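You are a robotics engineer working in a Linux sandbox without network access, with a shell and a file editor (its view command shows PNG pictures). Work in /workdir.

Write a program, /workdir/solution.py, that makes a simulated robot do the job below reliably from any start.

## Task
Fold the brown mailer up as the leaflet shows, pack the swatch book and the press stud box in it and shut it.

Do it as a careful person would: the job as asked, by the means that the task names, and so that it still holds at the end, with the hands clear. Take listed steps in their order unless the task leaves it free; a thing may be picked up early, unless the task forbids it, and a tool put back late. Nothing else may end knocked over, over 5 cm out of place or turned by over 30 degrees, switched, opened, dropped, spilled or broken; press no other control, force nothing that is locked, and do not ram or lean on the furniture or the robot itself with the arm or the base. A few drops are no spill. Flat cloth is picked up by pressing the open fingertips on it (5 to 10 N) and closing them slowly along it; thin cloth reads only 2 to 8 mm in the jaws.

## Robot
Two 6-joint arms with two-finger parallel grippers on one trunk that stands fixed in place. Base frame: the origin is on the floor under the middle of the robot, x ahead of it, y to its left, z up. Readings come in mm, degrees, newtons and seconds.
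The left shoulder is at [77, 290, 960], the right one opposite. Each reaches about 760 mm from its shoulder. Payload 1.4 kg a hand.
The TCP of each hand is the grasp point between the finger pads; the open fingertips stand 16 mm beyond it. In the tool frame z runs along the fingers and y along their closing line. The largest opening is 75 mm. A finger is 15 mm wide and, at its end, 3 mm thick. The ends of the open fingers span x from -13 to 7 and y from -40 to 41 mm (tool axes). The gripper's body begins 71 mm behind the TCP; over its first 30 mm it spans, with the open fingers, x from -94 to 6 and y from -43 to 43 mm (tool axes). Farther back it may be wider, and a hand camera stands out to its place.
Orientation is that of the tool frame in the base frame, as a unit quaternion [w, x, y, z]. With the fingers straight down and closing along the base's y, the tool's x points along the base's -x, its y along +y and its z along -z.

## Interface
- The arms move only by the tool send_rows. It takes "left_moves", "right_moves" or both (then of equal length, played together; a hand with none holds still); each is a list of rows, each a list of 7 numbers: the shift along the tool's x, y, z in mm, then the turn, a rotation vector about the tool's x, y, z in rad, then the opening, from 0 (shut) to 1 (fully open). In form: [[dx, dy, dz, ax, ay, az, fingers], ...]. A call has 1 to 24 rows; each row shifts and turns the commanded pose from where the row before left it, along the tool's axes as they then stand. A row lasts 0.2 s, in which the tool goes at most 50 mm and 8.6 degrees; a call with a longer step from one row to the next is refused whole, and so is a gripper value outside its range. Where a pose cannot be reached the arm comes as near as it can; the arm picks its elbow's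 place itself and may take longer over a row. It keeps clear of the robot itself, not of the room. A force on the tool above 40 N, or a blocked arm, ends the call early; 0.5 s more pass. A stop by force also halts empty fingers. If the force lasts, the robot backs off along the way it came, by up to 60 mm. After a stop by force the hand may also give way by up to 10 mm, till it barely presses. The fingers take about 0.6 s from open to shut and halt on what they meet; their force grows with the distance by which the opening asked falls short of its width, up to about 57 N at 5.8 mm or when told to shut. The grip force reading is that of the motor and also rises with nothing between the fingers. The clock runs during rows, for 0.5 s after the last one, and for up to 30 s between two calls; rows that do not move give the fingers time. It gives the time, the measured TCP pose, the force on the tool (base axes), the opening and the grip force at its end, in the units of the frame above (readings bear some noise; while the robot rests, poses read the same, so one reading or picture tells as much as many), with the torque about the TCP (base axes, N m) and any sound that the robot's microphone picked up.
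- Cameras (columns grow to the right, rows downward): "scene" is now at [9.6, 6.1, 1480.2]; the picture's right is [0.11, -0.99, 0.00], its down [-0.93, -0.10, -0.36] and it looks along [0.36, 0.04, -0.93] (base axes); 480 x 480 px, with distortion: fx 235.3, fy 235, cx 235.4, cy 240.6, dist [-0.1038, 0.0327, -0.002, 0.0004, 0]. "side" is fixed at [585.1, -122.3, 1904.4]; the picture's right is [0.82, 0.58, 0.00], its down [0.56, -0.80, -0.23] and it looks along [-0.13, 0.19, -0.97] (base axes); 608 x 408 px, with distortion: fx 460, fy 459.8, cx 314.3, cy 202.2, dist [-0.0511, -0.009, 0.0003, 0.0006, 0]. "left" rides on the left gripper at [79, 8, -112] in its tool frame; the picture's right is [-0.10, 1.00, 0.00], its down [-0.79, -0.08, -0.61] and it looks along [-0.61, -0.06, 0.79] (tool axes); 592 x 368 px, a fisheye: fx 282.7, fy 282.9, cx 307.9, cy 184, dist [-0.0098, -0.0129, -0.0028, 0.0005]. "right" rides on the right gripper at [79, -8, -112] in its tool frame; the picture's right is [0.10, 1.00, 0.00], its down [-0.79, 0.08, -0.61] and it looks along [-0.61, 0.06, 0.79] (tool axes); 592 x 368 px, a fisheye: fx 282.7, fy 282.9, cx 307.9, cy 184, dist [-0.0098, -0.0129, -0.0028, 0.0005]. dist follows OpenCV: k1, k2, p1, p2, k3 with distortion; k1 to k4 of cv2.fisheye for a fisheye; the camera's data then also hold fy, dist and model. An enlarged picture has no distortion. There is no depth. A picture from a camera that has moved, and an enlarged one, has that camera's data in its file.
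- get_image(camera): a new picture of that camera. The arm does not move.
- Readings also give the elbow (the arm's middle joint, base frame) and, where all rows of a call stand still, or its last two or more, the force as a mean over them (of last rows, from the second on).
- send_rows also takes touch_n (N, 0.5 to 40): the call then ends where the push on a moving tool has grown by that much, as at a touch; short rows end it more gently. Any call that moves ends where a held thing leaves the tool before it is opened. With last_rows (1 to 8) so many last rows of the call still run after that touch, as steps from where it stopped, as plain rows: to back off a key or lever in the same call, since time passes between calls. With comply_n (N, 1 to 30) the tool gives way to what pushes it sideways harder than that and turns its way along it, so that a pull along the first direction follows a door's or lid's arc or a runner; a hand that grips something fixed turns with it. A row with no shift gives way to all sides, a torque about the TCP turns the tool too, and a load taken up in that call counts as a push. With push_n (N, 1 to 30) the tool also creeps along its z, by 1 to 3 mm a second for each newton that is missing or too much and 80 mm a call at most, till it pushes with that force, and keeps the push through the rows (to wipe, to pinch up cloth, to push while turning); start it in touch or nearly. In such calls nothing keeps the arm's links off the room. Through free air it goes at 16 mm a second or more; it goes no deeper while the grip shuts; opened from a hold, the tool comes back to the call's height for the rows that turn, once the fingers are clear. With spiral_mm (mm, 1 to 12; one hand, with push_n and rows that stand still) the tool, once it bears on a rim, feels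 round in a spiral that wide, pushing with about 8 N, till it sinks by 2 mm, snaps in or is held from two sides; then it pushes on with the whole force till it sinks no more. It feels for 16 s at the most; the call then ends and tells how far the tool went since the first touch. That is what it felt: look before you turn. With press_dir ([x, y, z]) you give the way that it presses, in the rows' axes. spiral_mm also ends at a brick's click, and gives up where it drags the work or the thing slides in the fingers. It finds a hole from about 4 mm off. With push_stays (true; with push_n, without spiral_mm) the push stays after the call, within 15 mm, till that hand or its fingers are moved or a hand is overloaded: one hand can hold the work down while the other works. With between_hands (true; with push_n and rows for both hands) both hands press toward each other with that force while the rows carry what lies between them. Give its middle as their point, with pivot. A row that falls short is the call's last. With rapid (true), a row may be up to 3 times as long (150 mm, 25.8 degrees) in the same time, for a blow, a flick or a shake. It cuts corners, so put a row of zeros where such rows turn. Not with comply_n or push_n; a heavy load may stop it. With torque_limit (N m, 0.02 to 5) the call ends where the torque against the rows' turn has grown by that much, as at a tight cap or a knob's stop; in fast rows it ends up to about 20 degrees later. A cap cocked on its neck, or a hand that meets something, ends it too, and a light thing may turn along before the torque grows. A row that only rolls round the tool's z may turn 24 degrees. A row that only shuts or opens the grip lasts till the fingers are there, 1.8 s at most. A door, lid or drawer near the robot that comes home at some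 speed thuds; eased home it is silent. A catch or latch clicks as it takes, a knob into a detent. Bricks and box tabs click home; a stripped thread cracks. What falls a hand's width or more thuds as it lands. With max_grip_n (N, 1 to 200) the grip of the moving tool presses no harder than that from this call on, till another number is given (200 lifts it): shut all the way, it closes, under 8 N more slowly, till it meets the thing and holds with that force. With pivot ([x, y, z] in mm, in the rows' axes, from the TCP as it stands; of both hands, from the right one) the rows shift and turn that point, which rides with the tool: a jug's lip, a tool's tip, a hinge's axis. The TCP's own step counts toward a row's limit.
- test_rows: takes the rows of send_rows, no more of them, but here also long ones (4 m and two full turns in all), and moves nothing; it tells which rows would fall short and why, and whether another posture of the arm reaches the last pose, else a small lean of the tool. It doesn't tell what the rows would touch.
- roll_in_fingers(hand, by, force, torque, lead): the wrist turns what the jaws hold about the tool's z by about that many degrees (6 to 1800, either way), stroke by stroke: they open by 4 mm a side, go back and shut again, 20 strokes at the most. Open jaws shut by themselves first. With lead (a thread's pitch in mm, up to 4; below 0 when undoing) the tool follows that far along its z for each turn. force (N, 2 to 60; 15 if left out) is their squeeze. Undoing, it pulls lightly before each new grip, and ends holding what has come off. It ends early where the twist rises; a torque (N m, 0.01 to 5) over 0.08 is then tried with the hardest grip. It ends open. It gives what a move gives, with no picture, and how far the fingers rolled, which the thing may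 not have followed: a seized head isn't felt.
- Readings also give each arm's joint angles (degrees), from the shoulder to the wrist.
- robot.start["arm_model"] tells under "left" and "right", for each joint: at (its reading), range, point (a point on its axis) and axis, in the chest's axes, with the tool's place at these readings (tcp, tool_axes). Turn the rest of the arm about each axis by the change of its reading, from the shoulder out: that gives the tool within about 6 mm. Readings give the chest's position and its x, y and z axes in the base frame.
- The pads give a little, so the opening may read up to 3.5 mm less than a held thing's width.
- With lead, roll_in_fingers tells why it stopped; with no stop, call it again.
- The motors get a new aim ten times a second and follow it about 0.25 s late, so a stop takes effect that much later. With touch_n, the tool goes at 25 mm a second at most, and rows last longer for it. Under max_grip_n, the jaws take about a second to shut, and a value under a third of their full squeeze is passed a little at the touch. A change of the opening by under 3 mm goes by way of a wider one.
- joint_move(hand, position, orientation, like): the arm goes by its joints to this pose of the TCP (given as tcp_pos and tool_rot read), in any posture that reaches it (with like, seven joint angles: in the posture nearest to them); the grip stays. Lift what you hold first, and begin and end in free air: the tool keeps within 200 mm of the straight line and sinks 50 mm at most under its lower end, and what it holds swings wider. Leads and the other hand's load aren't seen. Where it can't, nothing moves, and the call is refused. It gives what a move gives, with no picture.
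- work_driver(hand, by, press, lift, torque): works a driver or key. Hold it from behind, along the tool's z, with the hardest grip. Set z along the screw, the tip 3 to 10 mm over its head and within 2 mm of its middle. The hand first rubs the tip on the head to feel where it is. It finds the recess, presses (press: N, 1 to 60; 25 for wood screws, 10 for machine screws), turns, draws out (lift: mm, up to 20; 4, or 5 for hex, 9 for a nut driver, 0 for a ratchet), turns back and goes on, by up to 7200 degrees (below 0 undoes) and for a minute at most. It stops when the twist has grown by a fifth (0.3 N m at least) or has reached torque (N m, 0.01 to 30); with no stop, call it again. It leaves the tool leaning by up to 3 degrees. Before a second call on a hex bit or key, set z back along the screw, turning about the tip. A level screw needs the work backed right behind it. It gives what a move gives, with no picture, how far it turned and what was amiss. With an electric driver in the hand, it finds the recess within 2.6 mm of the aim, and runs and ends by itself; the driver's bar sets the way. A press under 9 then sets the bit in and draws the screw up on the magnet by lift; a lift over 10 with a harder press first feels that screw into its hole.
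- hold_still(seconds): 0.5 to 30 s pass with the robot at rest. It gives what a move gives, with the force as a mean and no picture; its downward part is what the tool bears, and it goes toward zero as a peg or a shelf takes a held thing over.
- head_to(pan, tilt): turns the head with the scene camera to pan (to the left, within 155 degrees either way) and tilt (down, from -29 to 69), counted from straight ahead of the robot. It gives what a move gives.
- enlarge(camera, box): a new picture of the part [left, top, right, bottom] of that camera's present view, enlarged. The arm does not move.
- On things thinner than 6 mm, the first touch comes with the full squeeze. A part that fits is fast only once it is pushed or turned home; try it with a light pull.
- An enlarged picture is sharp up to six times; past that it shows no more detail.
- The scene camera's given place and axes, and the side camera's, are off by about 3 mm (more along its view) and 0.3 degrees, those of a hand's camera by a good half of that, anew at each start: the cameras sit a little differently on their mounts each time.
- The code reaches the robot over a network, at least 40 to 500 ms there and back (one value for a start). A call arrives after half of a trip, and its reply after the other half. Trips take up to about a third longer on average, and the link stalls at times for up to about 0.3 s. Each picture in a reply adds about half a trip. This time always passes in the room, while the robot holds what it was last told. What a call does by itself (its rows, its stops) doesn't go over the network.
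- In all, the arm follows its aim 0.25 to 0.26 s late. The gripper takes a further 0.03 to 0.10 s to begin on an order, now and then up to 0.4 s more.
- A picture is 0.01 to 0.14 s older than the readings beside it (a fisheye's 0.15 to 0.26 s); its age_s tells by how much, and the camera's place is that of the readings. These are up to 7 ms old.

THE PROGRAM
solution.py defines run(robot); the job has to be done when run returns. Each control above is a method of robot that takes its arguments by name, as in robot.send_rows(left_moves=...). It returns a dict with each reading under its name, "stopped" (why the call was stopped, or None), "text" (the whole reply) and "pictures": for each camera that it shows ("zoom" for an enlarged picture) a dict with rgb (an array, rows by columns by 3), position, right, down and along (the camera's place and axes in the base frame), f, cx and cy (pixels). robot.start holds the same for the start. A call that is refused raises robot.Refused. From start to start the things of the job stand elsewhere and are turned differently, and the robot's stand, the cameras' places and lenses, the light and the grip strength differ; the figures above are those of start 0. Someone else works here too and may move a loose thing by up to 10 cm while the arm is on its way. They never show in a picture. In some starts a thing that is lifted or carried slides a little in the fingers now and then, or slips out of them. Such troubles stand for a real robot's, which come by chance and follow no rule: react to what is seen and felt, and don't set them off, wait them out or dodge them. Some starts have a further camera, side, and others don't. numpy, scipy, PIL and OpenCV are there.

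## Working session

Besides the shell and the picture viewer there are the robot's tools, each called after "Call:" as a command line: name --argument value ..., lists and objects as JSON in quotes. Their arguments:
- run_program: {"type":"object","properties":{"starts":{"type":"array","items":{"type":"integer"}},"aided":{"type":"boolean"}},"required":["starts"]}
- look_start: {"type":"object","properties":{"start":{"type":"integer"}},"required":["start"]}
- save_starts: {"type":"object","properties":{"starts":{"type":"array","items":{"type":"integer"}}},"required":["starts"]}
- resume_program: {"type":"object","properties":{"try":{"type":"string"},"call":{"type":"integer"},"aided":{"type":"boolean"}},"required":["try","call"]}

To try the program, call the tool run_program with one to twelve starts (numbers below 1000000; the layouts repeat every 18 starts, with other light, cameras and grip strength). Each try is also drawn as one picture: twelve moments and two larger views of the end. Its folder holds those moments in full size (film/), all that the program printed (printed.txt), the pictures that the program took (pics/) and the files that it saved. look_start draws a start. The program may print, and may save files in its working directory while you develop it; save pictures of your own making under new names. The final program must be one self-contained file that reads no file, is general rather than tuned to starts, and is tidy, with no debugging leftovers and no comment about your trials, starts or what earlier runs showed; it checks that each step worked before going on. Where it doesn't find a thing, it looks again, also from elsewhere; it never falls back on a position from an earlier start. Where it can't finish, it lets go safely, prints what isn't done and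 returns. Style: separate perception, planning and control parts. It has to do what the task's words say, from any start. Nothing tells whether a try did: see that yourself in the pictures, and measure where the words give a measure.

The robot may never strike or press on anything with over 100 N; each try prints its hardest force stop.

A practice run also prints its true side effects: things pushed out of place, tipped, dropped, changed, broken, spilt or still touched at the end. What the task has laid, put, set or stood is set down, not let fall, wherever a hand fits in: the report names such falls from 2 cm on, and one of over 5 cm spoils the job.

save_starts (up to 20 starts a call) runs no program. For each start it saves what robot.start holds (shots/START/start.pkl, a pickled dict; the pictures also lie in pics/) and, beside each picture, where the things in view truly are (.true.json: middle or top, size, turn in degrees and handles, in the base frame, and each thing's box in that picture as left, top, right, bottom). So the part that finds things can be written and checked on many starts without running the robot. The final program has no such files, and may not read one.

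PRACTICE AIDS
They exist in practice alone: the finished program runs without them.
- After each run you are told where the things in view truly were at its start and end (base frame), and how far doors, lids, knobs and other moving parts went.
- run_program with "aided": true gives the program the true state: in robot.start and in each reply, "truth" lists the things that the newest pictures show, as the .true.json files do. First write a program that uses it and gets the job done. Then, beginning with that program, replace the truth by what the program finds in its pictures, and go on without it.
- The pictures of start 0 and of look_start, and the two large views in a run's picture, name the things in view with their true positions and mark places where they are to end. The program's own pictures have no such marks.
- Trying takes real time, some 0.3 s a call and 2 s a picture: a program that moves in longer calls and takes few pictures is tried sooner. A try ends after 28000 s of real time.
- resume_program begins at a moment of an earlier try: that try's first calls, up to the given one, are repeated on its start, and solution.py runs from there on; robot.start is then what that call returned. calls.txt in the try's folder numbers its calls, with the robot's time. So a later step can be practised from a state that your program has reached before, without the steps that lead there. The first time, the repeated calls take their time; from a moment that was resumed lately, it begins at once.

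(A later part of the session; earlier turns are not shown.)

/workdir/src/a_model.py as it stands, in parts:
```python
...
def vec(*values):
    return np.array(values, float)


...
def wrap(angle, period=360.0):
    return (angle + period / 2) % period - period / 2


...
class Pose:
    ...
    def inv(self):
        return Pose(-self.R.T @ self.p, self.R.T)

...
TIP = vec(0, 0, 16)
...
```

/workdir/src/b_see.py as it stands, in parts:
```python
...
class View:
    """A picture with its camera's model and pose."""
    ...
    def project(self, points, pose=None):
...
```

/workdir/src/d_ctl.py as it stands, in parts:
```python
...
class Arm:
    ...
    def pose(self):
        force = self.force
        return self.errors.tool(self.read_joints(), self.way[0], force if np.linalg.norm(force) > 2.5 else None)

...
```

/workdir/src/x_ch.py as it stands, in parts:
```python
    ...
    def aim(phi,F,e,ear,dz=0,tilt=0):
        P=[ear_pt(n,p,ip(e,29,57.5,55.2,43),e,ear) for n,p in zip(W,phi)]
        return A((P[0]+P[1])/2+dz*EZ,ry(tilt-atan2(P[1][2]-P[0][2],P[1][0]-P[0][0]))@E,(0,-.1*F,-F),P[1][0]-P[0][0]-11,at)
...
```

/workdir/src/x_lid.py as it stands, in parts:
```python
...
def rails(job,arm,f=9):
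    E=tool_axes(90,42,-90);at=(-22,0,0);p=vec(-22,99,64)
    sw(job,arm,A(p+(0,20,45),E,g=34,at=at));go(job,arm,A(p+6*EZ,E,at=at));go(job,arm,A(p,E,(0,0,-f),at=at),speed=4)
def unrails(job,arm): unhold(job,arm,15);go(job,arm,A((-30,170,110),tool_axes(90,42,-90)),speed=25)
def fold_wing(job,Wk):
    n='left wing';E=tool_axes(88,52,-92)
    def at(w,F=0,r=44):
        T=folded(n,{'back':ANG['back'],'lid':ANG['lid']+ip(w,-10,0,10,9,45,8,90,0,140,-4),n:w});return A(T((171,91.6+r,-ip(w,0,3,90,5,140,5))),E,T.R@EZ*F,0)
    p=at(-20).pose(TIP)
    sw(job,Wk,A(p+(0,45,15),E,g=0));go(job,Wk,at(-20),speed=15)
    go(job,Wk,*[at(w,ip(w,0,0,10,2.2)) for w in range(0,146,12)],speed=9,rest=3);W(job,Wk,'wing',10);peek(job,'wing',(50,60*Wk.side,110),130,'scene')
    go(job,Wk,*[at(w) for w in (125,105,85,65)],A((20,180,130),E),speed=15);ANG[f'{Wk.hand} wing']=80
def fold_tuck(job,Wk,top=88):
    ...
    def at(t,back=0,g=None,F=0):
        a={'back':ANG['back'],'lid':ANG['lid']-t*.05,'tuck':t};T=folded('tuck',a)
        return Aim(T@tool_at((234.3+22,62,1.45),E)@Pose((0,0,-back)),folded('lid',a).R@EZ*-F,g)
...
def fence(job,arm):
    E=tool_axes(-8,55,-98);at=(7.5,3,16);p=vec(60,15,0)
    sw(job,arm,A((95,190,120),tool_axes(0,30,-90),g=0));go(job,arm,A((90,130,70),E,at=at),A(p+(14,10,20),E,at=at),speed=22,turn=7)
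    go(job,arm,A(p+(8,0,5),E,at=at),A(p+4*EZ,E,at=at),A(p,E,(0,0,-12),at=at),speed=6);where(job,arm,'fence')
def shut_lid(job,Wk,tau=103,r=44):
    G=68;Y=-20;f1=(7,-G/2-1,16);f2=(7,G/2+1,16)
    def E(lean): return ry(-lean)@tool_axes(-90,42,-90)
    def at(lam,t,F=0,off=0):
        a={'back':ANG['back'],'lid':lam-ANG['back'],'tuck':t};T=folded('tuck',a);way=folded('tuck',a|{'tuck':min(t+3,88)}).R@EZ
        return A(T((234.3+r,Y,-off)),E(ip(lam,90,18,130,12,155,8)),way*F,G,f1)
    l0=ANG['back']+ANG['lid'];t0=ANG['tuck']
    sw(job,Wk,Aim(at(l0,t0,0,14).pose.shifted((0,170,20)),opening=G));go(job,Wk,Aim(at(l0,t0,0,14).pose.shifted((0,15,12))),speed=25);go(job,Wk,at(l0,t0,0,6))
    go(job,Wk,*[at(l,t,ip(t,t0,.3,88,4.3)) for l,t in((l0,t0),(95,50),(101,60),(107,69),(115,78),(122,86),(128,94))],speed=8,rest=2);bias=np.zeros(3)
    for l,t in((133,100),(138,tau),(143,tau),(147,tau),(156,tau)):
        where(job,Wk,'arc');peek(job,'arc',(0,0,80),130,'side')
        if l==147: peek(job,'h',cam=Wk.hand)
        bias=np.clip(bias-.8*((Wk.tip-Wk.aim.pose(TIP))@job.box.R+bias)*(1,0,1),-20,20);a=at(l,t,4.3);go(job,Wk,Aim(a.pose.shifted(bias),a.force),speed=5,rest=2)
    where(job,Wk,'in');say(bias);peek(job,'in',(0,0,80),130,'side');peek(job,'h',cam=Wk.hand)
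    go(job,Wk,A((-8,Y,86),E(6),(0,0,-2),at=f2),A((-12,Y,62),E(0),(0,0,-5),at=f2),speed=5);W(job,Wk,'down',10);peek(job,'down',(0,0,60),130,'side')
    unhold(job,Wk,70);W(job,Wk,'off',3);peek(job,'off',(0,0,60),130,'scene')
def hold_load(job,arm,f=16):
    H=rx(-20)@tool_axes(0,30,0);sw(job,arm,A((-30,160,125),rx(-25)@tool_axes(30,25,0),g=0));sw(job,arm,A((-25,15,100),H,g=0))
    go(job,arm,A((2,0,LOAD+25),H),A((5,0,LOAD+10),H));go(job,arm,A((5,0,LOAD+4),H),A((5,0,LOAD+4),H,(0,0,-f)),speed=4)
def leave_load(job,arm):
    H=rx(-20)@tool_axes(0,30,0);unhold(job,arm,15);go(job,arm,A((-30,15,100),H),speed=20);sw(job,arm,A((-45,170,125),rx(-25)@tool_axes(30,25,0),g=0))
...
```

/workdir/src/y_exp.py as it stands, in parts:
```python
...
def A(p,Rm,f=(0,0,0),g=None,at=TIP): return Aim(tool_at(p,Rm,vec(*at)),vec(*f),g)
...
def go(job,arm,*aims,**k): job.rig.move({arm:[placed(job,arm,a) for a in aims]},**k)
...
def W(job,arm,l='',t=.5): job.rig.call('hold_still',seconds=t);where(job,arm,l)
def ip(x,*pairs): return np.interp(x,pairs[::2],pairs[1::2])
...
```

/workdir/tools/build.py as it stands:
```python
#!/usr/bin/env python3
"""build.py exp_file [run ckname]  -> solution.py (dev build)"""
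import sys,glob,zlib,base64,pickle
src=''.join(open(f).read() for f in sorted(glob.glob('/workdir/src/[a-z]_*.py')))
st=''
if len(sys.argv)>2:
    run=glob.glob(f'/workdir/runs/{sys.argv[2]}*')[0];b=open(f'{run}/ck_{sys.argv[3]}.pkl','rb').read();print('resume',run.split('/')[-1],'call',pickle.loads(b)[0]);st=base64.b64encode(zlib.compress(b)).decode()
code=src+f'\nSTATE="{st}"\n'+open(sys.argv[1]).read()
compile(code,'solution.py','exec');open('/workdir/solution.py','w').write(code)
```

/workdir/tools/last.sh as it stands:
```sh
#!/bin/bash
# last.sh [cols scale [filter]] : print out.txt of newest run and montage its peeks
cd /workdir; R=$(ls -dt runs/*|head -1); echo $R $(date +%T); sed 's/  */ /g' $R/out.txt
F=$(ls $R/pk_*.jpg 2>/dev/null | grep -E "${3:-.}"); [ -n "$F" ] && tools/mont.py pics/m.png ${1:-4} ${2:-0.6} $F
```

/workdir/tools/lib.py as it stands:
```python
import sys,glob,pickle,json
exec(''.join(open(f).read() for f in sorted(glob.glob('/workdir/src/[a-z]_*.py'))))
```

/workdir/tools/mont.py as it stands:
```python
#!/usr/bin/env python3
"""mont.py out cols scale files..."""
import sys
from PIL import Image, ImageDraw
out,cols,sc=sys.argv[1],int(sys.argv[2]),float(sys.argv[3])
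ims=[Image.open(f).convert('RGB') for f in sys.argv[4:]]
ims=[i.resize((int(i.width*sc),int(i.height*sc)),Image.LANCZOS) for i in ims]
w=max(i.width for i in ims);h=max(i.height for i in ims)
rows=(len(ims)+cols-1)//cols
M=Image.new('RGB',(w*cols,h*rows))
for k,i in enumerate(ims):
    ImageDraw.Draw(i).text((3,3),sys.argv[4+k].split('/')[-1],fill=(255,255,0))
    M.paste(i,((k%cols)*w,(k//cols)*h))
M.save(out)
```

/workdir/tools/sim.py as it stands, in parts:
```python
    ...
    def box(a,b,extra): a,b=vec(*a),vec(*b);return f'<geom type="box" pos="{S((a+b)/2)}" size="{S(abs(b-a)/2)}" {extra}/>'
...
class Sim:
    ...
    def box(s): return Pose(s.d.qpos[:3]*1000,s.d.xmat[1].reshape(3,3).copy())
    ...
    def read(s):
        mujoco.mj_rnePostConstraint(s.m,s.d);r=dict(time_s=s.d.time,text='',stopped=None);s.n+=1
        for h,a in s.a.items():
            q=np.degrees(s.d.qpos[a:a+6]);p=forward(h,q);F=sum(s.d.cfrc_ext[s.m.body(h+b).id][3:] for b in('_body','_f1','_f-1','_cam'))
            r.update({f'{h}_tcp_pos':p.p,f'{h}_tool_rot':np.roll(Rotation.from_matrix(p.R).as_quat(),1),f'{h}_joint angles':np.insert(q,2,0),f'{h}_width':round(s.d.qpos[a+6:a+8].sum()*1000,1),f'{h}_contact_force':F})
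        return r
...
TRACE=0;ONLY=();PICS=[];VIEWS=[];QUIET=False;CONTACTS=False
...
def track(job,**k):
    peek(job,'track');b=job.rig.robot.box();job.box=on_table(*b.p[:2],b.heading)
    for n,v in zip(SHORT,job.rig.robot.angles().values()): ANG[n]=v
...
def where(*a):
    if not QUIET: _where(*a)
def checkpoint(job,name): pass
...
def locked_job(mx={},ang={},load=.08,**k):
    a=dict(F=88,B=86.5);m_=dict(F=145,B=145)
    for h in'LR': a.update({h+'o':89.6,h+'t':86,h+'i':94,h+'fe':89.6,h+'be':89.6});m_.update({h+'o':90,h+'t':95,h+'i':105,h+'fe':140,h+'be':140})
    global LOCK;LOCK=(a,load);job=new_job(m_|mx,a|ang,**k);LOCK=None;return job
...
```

View /workdir/pics/m.png

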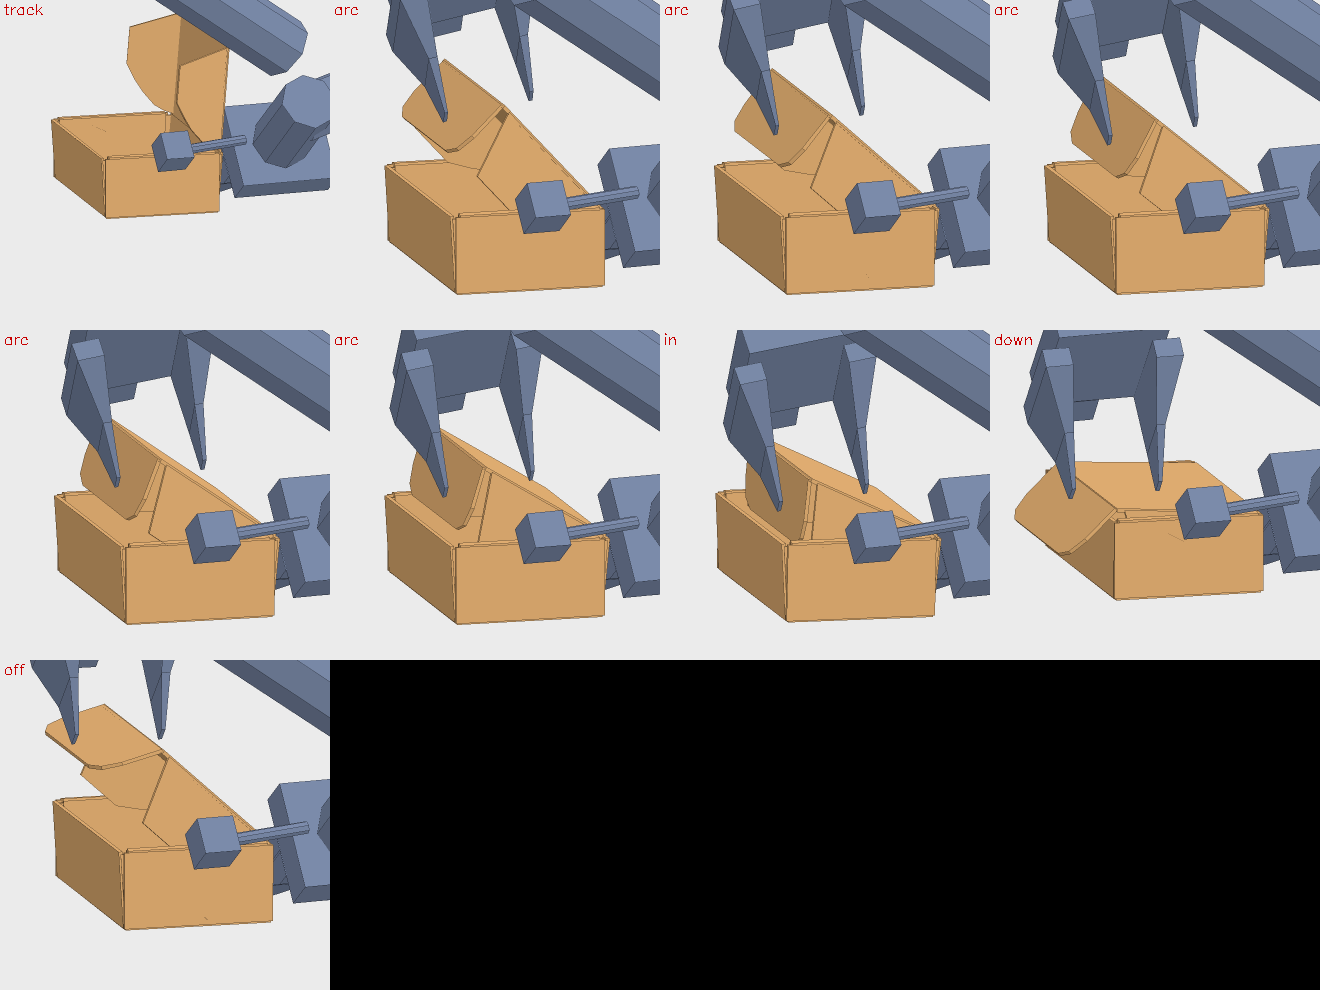

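```bash
cd /workdir && python3 - <<'E'
s=open('/workdir/src/x_lid.py').read()
s=s.replace("(147,tau),(156,tau))","(147,tau),(152,tau))").replace("tau=103,r=44","tau=102,r=42").replace("ip(lam,90,18,130,12,155,8)","ip(lam,90,18,130,14,152,11)").replace("bias=np.zeros(3)","bias=vec(3,0,0)")
s=s.replace("bias=np.clip(bias-.8*((Wk.tip-Wk.aim.pose(TIP))@job.box.R+bias)*(1,0,1),-20,20);a=at(l,t,4.3)","bias=np.clip(bias-.6*(job.box.inv()(Wk.tip)-a.pose(TIP))*(1,0,1),-20,20);a=at(l,t,4.5)").replace(";bias=vec(3,0,0)",";bias=vec(0,0,0);a=at(128,94)")
s=s.replace("go(job,Wk,A((-8,Y,86),E(6),(0,0,-2),at=f2),A((-12,Y,62),E(0),(0,0,-5),at=f2),speed=5)","go(job,Wk,A(bias+(19,Y,77),E(3),(3.5,0,-8),at=f2),speed=4,rest=1);where(job,Wk,'in2');peek(job,'in2',(0,0,80),130,'side')\n    go(job,Wk,A((10,Y,66),E(-6),(-1,0,-6),at=f2),A((-15,Y,62),E(-6),(-2,0,-5),at=f2),speed=5)")
open('/workdir/src/x_lid.py','w').write(s)
E
cat > /tmp/s6.py <<'E'
exec(open('/workdir/tools/sim.py').read())
ONLY='B lid tuck'.split();where=lambda *a:0;_pk=peek
peek=lambda j,l,*a,**k: l in('in','in2','off') and _pk(j,l,*a,**k)
for seed in range(4):
    job=locked_job(dict(Lw=140,Rw=140,tuck=86),err=2*(seed>0),seed=seed);L,R=job.rig.arms;print(L.errors.params[6:9])
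    fence(job,R);track(job);shut_lid(job,L)
E
python3 /tmp/s6.py 2>&1 | tail -26
```

```text
[0. 0. 0.]
[7.6 0.  3.5]
in: m17 d[1. 0.] a0 t0 B=85 lid=68 tuck=104 {('right_body', 'lid'): 0.2}
in2: m57 d[1. 0.] a0 t1 B=85 lid=69 tuck=109 
off: m52 d[-18.  -3.] a-1 t0 B=90 lid=85 tuck=92 
[0.7 1.6 0.4]
[8.5 0.  3.8]
in: m15 d[2. 0.] a0 t0 B=85 lid=70 tuck=101 
in2: m57 d[2. 0.] a0 t1 B=85 lid=73 tuck=102 
off: m52 d[-11.  -0.] a-1 t0 B=90 lid=92 tuck=87 
[ 0.4 -1.  -0.5]
[7.3 0.  3.7]
in: m14 d[4. 1.] a0 t0 B=85 lid=69 tuck=96 
in2: m57 d[4. 1.] a0 t1 B=85 lid=80 tuck=92 
off: m52 d[-6. -0.] a-1 t0 B=90 lid=92 tuck=87 
[ 4.1 -5.1  0.5]
[7.8 0.  4. ]
in: m16 d[1. 0.] a0 t0 B=85 lid=70 tuck=96 
in2: m57 d[1. 0.] a0 t1 B=85 lid=80 tuck=92 
off: m52 d[-8. -1.] a-1 t0 B=90 lid=92 tuck=87 
```

```bash
cd /workdir && cat > /tmp/s5.py <<'E'
exec(open('/workdir/tools/sim.py').read())
ONLY='B lid tuck'.split();_pk=peek
def peek(j,l,*a,**k):
    global TRACE
    if l=='in': TRACE=1
    if l=='down': TRACE=0
    if l in('in','in2','off'): _pk(j,l,*a,**k)
job=locked_job(dict(Lw=140,Rw=140,tuck=86));L,R=job.rig.arms
CONTACTS=True;fence(job,R);track(job);shut_lid(job,L)
E
python3 /tmp/s5.py 2>&1 | tail -n +7 | sed 's/[LR]w\/[LR]i:[0-9.]* //g; s/left_//g'
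```

```text
    l in tip [-15.  -24.7  87.8] err [-6.3  0.5 -2.9] F [ 4.1  0.1 -2.1] w 68.2
[7.6 0.  3.5]
in: m17 d[1. 0.] a0 t0 B=85 lid=68 tuck=104 {('right_body', 'lid'): 0.2} B/right_f1:3 tuck/f-1:4
~ B=85 lid=70 tuck=104 [ 0. -0.] 0 lid/f1:3.5 tuck/f-1:4.7 [-15. -24.  84.]
~ B=85 lid=69 tuck=105 [ 0. -0.] 0 lid/f1:7.9 tuck/f-1:4.8 [-13. -24.  85.]
~ B=85 lid=68 tuck=108 [ 0. -0.] 0 lid/f1:10.6 tuck/f-1:5.0 [-11. -25.  86.]
~ B=85 lid=68 tuck=109 [ 0. -0.] 0 lid/f1:10.2 tuck/f-1:5.0 [-10. -25.  86.]
    l in2 tip [ -8.9 -25.4  86.4] err [-0.2 -0.2  3. ] F [ 4.9 -0.8 -9.3] w 68.3
in2: m57 d[1. 0.] a0 t1 B=85 lid=69 tuck=109  B/right_f1:3 lid/f1:10 tuck/f-1:5
~ B=85 lid=69 tuck=110 [ 0. -0.] 0 lid/f1:11.5 tuck/f-1:5.0 [-10. -25.  86.]
~ B=85 lid=69 tuck=109 [ 0. -0.] 0 lid/f1:12.3 tuck/f-1:4.8 [-10. -25.  86.]
~ B=85 lid=69 tuck=108 [ 0. -0.] 0 lid/f1:13.9 tuck/f-1:5.4 [-10. -25.  88.]
~ B=85 lid=70 tuck=108 [ 0. -0.] 0 lid/f1:14.8 tuck/f-1:6.0 [-10. -25.  88.]
~ B=88 lid=70 tuck=107 [ 0. -0.] 0 lid/f1:16.0 tuck/f-1:6.8 [-14. -25.  87.]
~ B=90 lid=69 tuck=106 [ 0. -0.] 0 lid/f1:15.0 tuck/f-1:7.0 [-16. -25.  86.]
~ B=90 lid=70 tuck=106 [ 0. -0.] 0 lid/f1:14.3 tuck/f-1:7.1 [-17. -25.  84.]
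~ B=90 lid=71 tuck=105 [-0. -0.] 0 lid/f1:14.7 tuck/f-1:7.1 [-18. -25.  83.]
~ B=90 lid=72 tuck=102 [-1. -1.] 0 lid/f1:15.7 tuck/f-1:6.9 [-19. -25.  83.]
~ B=90 lid=73 tuck=99 [-3. -1.] 0 lid/f1:14.4 tuck/f-1:6.7 [-20. -25.  82.]
    l down tip [-44.5 -23.9  74.9] err [4.9 1.3 4.5] F [-1.5  0.2 -3.7] w 68.1
    l off tip [-47.3 -24.5 141. ] err [2.1 0.7 0.7] F [0. 0. 0.] w 68.0
off: m52 d[-18.  -3.] a-1 t0 B=90 lid=85 tuck=92  F/tuck:2
```

```bash
cd /workdir && python3 - <<'E'
s=open('/workdir/src/x_lid.py').read()
s=s.replace("G=68;","G=56;").replace("ip(lam,90,18,130,14,152,11)","ip(lam,90,18,130,22)").replace("(152,tau))","(154,tau))").replace("(143,tau),(147,tau)","(143,tau),(148,tau)").replace("l==147","l==148").replace("tau=102,r=42","tau=101,r=42")
a=s.index("    go(job,Wk,A(bias+(19");b=s.index(";W(job,Wk,'down'")
s=s[:a]+'''    f3=(7,38.5,16);go(job,Wk,A(bias+(4,Y,90),E(21),(3.5,0,-5),at=f2),A((1,Y,86),E(14),(0,0,-5),75,at=f3),speed=5,rest=1);where(job,Wk,'in2');peek(job,'in2',(0,0,80),130,'side')
    go(job,Wk,A((-3,Y,75),E(4),(-1,0,-5),at=f3),A((-6,Y,61),E(-5),(0,0,-6),at=f3),speed=5)'''+s[b:]
open('/workdir/src/x_lid.py','w').write(s)
E
sed -i 's/range(4)/range(6)/' /tmp/s6.py; python3 /tmp/s6.py 2>&1 | grep -v '^\[' | cut -c1-70
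```

```text
in: m17 d[1. 0.] a0 t0 B=85 lid=71 tuck=99 {('right_body', 'lid'): 0.2
in2: m49 d[-3.  1.] a-1 t0 B=85 lid=74 tuck=93 
off: m53 d[-4. -0.] a-1 t0 B=88 lid=94 tuck=85 
in: m15 d[ 2. -0.] a0 t1 B=85 lid=73 tuck=95 
in2: m49 d[-4.  1.] a-1 t0 B=85 lid=75 tuck=93 
off: m53 d[-5. -1.] a-2 t0 B=87 lid=95 tuck=83 
in: m14 d[4. 0.] a0 t0 B=85 lid=72 tuck=94 
in2: m49 d[-2.  1.] a-1 t0 B=85 lid=73 tuck=93 
off: m53 d[-3. -1.] a-1 t0 B=88 lid=94 tuck=85 
in: m16 d[1. 0.] a0 t0 B=85 lid=72 tuck=94 
in2: m47 d[-5.  0.] a-0 t0 B=85 lid=73 tuck=93 
off: m51 d[-6. -1.] a-1 t0 B=87 lid=94 tuck=84 
in: m18 d[1. 0.] a0 t1 B=85 lid=74 tuck=100 {('right_body', 'lid'): 0.
in2: m49 d[-5.  2.] a-1 t0 B=85 lid=77 tuck=93 
off: m53 d[-6. -0.] a-1 t0 B=86 lid=96 tuck=82 
in: m17 d[ 1. -0.] a0 t0 B=85 lid=71 tuck=101 {('right_body', 'lid'): 
in2: m49 d[-3.  1.] a-2 t0 B=85 lid=75 tuck=93 
off: m53 d[-4.  0.] a-2 t0 B=88 lid=94 tuck=85 
```

```bash
cd /workdir && sed -i 's/tau=101,r=42/tau=105,r=42/' src/x_lid.py
ls shots/0 shots/0/pics; python3 - <<'E'
exec(open('/workdir/tools/lib.py').read())
ims=[]
for s in range(18):
    st=pickle.load(open(f'shots/{s}/start.pkl','rb'));T=json.load(open(glob.glob(f'shots/{s}/pics/*scene.true.json')[0]));T=T if isinstance(T,list) else T['things']
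    v=View(st['pictures']['scene']);o=f'{s}:'
    for n in('swatch book','press stud box'):
        t=[t for t in T if t['name']==n]
        if not t: ims.append(np.zeros((140,140,3),np.uint8));o+=' -';continue
        t=t[0];o+=f" {np.int32(t['centre'][:2])} {t['yaw']:.0f}";c=v.project(vec(*t['centre']));ims.append(cv2.resize(cv2.getRectSubPix(v.rgb.astype(np.uint8),(56,56),tuple(c)),(140,140),interpolation=cv2.INTER_CUBIC))
        if s==0: print(t)
    if s==0: print([t for t in T if 'inside' in t['name']])
    m=[t for t in T if t['name']=='brown mailer'][0];print(o,'| mailer',np.int32(m['centre'][:2]),wrap(m['yaw']+90))
cv2.imwrite('pics/m.png',np.vstack([np.hstack(ims[i:i+12]) for i in(0,12,24)])[...,::-1])
E
```

```text
shots/0:
pics
start.pkl

shots/0/pics:
000_left.json
000_left.png
000_left.true.json
000_right.json
000_right.png
000_right.true.json
000_scene.json
000_scene.png
000_scene.true.json
000_side.json
000_side.png
000_side.true.json
{'name': 'swatch book', 'centre': [331.0, 342.0, 748.0], 'size': [110.0, 49.0, 17.0], 'yaw': 61.0, 'tilt': 0, 'foot_top_z': [740.0, 757.0], 'box': [133, 208, 165, 234]}
{'name': 'press stud box', 'centre': [516.0, -269.0, 749.0], 'size': [85.0, 52.0, 18.0], 'yaw': 105.0, 'tilt': 0, 'foot_top_z': [740.0, 758.0], 'box': [310, 183, 338, 201]}
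[{'name': 'brown mailer inside', 'top': [444.0, -6.0, 743.0], 'size': [162.0, 91.0], 'yaw': -108.0}]
0: [331 342] 61 [ 516 -269] 105 | mailer [440  -5] -18.0
1: [398 350] 32 [ 481 -319] -173 | mailer [400  24] -9.0
2: [391 497] 119 [ 476 -161] 99 | mailer [415 211] 21.0
3: [296 306] -159 [ 456 -359] -36 | mailer [408  -2] -16.0
4: [392 331] 174 [ 499 -304] -152 | mailer [392  17] 12.0
5: [532 516] 62 [ 630 -116] 72 | mailer [456 117] -7.0
6: [408 424] 2 [ 271 -205] 159 | mailer [328  57] 14.0
7: [429 239] 146 [ 459 -430] -15 | mailer [ 479 -136] 32.0
8: [357 505] -29 [ 373 -166] -59 | mailer [332 136] -10.0
9: [353 396] -120 [ 409 -326] 104 | mailer [299  81] -13.0
10: [303 355] 80 [ 442 -241] 157 | mailer [390  -3] 149.0
11: [454 479] 60 [ 447 -227] 63 | mailer [420 137] -18.0
12: [291 213] 153 [ 392 -276] -4 | mailer [460 -30] -45.0
13: [355 390] 65 [ 308 -296] 6 | mailer [373   2] 9.0
14: [392 325] -17 [ 594 -284] 61 | mailer [449   0] -30.0
15: [387 491] -84 [ 477 -104] 98 | mailer [317 162] 10.0
16: [366 463] -75 [ 308 -236] 83 | mailer [442 -33] 72.0
17: [352 316] -63 [ 365 -264] 26 | mailer [436 -67] 49.0
```

View /workdir/pics/m.png

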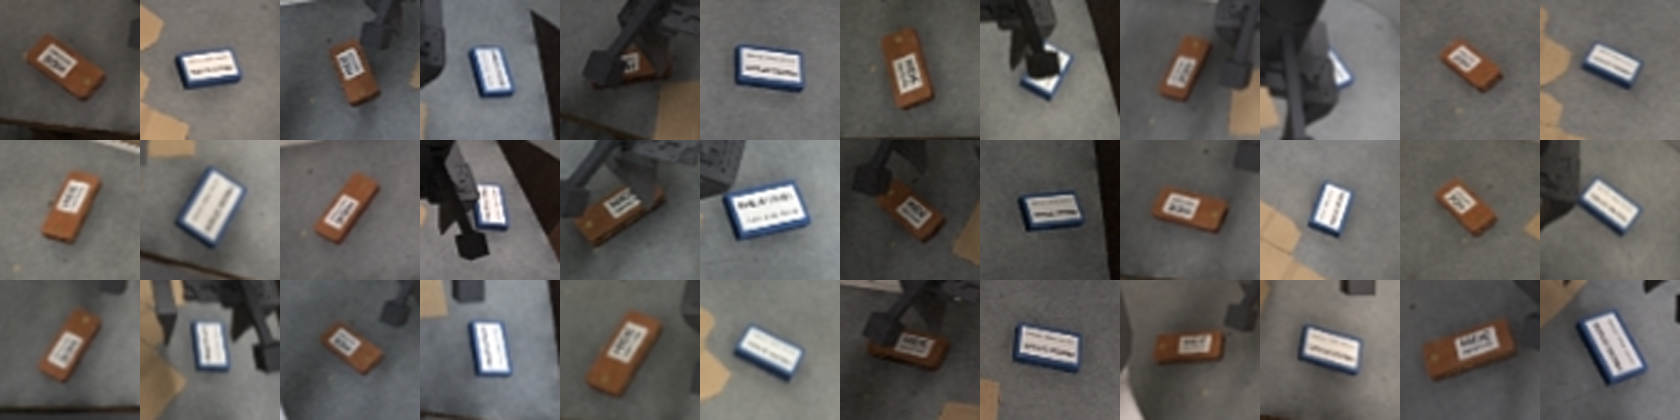

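```bash
cd /workdir && cat > exp/e23.py <<'E'
def experiment(job):
    rig=job.rig;L,R=rig.arms;LID=dict(lid=(-20,25))
    hold_load(job,R);fold_wing(job,L);leave_load(job,R);hold_load(job,L);track(job,**LID,Lw=(50,100));fold_wing(job,R);leave_load(job,L);rails(job,L);track(job,**LID,Rw=(50,100));checkpoint(job,'W')
    fold_tuck(job,R);unrails(job,L);track(job,**LID,tuck=(20,80));checkpoint(job,'T')
    fence(job,R);track(job,**LID,tuck=(20,80));shut_lid(job,L)
E
tools/dry.py exp/e23.py 038 R | grep -E "dry|Err"; tools/build.py exp/e23.py 038 R
```

```text
dry ok, time 123
resume 038_start13 call 252
```

Call:
resume_program --try "038_start13" --call 252 --aided true

```text
start 13: the program ran to its end; ended at 660 s after 44 calls; force stops 0; side effects: none; picture: runs/039_start13/film.png
truly, at the start (base frame, mm): brown mailer middle [373.0, 2.0, 741.0], turned -81.0 degrees; swatch book middle [355.0, 390.0, 748.0], turned 65.0 degrees; brown mailer inside top [377.0, 2.0, 743.0], turned -81.0 degrees; press stud box middle [308.0, -296.0, 749.0], turned 6.0 degrees; brown mailer left wall top middle [347.0, 168.0, 741.0], turned to 0.0 degrees (shut 90.0, open 0.0); brown mailer left inner wall middle [342.0, 200.0, 741.0], turned to 0.0 degrees (shut 90.0, open 0.0); brown mailer left outer wall middle [353.0, 134.0, 741.0], turned to -0.0 degrees (shut 90.0, open 0.0); brown mailer left back ear middle [441.0, 140.0, 741.0], turned to 0.0 degrees (shut 90.0, open 0.0); brown mailer left front ear middle [267.0, 113.0, 741.0], turned to -0.0 degrees (shut 90.0, open 0.0); brown mailer right front ear middle [305.0, -136.0, 741.0], turned to -0.0 degrees (shut 90.0, open 0.0); brown mailer right outer wall middle [394.0, -131.0,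 741.0], turned to -0.0 degrees (shut 90.0, open 0.0); brown mailer right wall top middle [399.0, -164.0, 741.0], turned to 0.0 degrees (shut 90.0, open 0.0); brown mailer front wall middle [285.0, -12.0, 741.0], turned to 0.0 degrees (shut 90.0, open 0.0); brown mailer left lid wing middle [532.0, 142.0, 741.0], turned to 0.0 degrees (shut 90.0, open 0.0); brown mailer right inner wall middle [404.0, -197.0, 741.0], turned to 0.0 degrees (shut 90.0, open 0.0); brown mailer back wall middle [462.0, 15.0, 741.0], turned to -0.0 degrees (shut 90.0, open 0.0)
truly, at the end (base frame, mm): brown mailer middle [400.0, 6.0, 741.0], turned -83.0 degrees; swatch book middle [356.0, 390.0, 748.0], turned 65.0 degrees; brown mailer inside top [404.0, 7.0, 743.0], turned -83.0 degrees; press stud box middle [308.0, -296.0, 749.0], turned 6.0 degrees; brown mailer left wall top middle [388.0, 106.0, 802.0], turned to 92.3 degrees (shut 90.0, open 0.0); brown mailer left lid wing middle [435.0, 125.0, 861.0], turned to 19.0 degrees (shut 90.0, open 0.0); brown mailer left front ear middle [353.0, 102.0, 772.0], turned to 89.5 degrees (shut 90.0, open 0.0); brown mailer left outer wall middle [387.0, 109.0, 772.0], turned to 89.5 degrees (shut 90.0, open 0.0); brown mailer left inner wall middle [388.0, 102.0, 772.0], turned to 87.0 degrees (shut 90.0, open 0.0); brown mailer right lid wing middle [445.0, -81.0, 860.0], turned to 89.0 degrees (shut 90.0, open 0.0); brown mailer lid middle [456.0, 13.0, 860.0], turned to 0.4 degrees (shut 90.0, open 0.0); brown mailer front wall middle [339.0, -1.0, 772.0], turned to 86.5 degrees (shut 90.0, open 0.0); brown mailer tuck flap middle [436.0, 11.0, 937.0], turned to 42.5 degrees (shut 90.0, open 0.0); brown mailer right wall top middle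 [412.0, -93.0, 803.0], turned to 79.9 degrees (shut 90.0, open 0.0); brown mailer back wall middle [458.0, 14.0, 772.0], turned to 91.1 degrees (shut 90.0, open 0.0); brown mailer right outer wall middle [412.0, -96.0, 772.0], turned to 89.6 degrees (shut 90.0, open 0.0)
truly, parts that move: brown mailer left wall top turns from 90 (shut) to 0 (open) degrees: 0 at the start, 0 to 92.4 on the way, 92.3 at the end; brown mailer left inner wall turns from 90 (shut) to 0 (open) degrees: 0 at the start, 0 to 95.5 on the way, 87 at the end; brown mailer left outer wall turns from 90 (shut) to 0 (open) degrees: -0 at the start, -0 to 90.4 on the way, 89.5 at the end; brown mailer left back ear turns from 90 (shut) to 0 (open) degrees: 0 at the start, 0 to 90 on the way, 89.5 at the end; brown mailer left front ear turns from 90 (shut) to 0 (open) degrees: -0 at the start, -0 to 90 on the way, 89.5 at the end; brown mailer right front ear turns from 90 (shut) to 0 (open) degrees: -0 at the start, -0 to 89.6 on the way, 89.5 at the end; brown mailer right outer wall turns from 90 (shut) to 0 (open) degrees: -0 at the start, -0 to 89.9 on the way, 89.6 at the end; brown mailer right wall top turns from 90 (shut) to 0 (open) degrees: 0 at the start, 0 to 80.4 on the way, 79.9 at the end
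```

```bash
cd /workdir && tools/last.sh 5 0.6 'wing|tuck|track|_h|off|in'
```

```text
runs/039_start13 20:14:00
 l wing tip [ 62.7 66. 121.6] err [20.1 6.2 3.4] F [-0.7 -2.6 -0.5] w 0.0
[261] wing box d[-3. 0. 1.] a-0 t0 B=91 F=86 Lbe=90 Li=95 Lt=84 Lw=26 Rbe=90 Rfe=90 Ri=99 Ro=90 Rt=80 lid=6
[270] track [400.7 3.8] 5.72 [ 1. -0. -0.] 0.94/342 F=86 B=86(91) lid=8 Lfe=90 Lbe=90 Lw=80 Lo=88 Lt=90(84) Li=90(95) Rfe=90 Rbe=90 Ro=89 Rt=90(80) Ri=90(99)
 r wing tip [ 35.7 -59.5 114.8] err [4.6 0.3 1.8] F [ 1.9 1. -0.1] w 0.0
[275] wing box d[-3. 3. 1.] a0 t0 B=91 F=86 Lbe=90 Lfe=90 Li=95 Lo=90 Rbe=90 Ri=99 Ro=90 Rt=80 Rw=149 lid=-3
[283] track [401.3 3.6] 5.85 [ 0. -0. -0.] 0.98/379 F=86 B=86(91) lid=6(-1) Lfe=90 Lbe=90 Lw=80(19) Lo=89 Lt=90(92) Li=90(87) Rfe=90 Rbe=90 Rw=88 Ro=89 Rt=90(80) Ri=90
== CK W call 283 t 634.3
 r pinch tip [ 58.2 -61.5 196.5] err [ 0.3 0.5 -2.1] F [ 0.6 0. -0.6] w 2.4
 r tuck tip [ 43.2 -61.5 177.7] err [-2.4 0.5 -0.5] F [ 1.3 0.1 -1.4] w 2.4
[289] tuck box d[-1. 4. 1.] a1 t0 B=91 F=86 Lbe=90 Lfe=90 Li=87 Lo=90 Lt=92 Lw=19 Rt=80 Rw=89 tuck=83
[296] track [403. 4.2] 6.83 [ 0. 0. -0.] 0.89/522 F=86 B=87(91) lid=7(0) tuck=40(42) Lfe=90 Lbe=90 Lw=80(19) Lo=89 Lt=90(92) Li=89(87) Rfe=91 Rbe=90 Rw=88 Ro=89 Rt=90(80) Ri=90
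== CK T call 296 t 659.4
~~~~~^^^^^^^^^^^^^^^^^^^^^^^^^
 File "solution.py", line 875, in swing
 self.play({arm: [Aim(arm.errors.tool(q), opening=aim.opening)
 ~~~~~~~~~^^^^^^^^^^^^^^^^^^^^^^^^^^^^^^^^^^^^^^^^^^^^^^^^^^^^
 for q in np.linspace(arm.goal_joints, ends[arm], count + 1)[1:-1]] + [aim]
 ^^^^^^^^^^^^^^^^^^^^^^^^^^^^^^^^^^^^^^^^^^^^^^^^^^^^^^^^^^^^^^^^^^^^^^^^^^
 for arm, aim in aims.items()}, rest)
 ^^^^^^^^^^^^^^^^^^^^^^^^^^^^^^^^^^^^
 File "solution.py", line 824, in play
 self.send([{arm: Aim(arm.command_for(path[min(i, len(path) - 1)]), opening=arm.aim.opening)
 ~~~~~~~~~~~~~~~^^^^^^^^^^^^^^^^^^^^^^^^^^^^^
 File "solution.py", line 785, in command_for
 raise Failure(f"the {self.hand} arm does not reach {aim.pose.p.round()}")
<run_path>.Failure: the right arm does not reach [ 511. -184. 903.]
```

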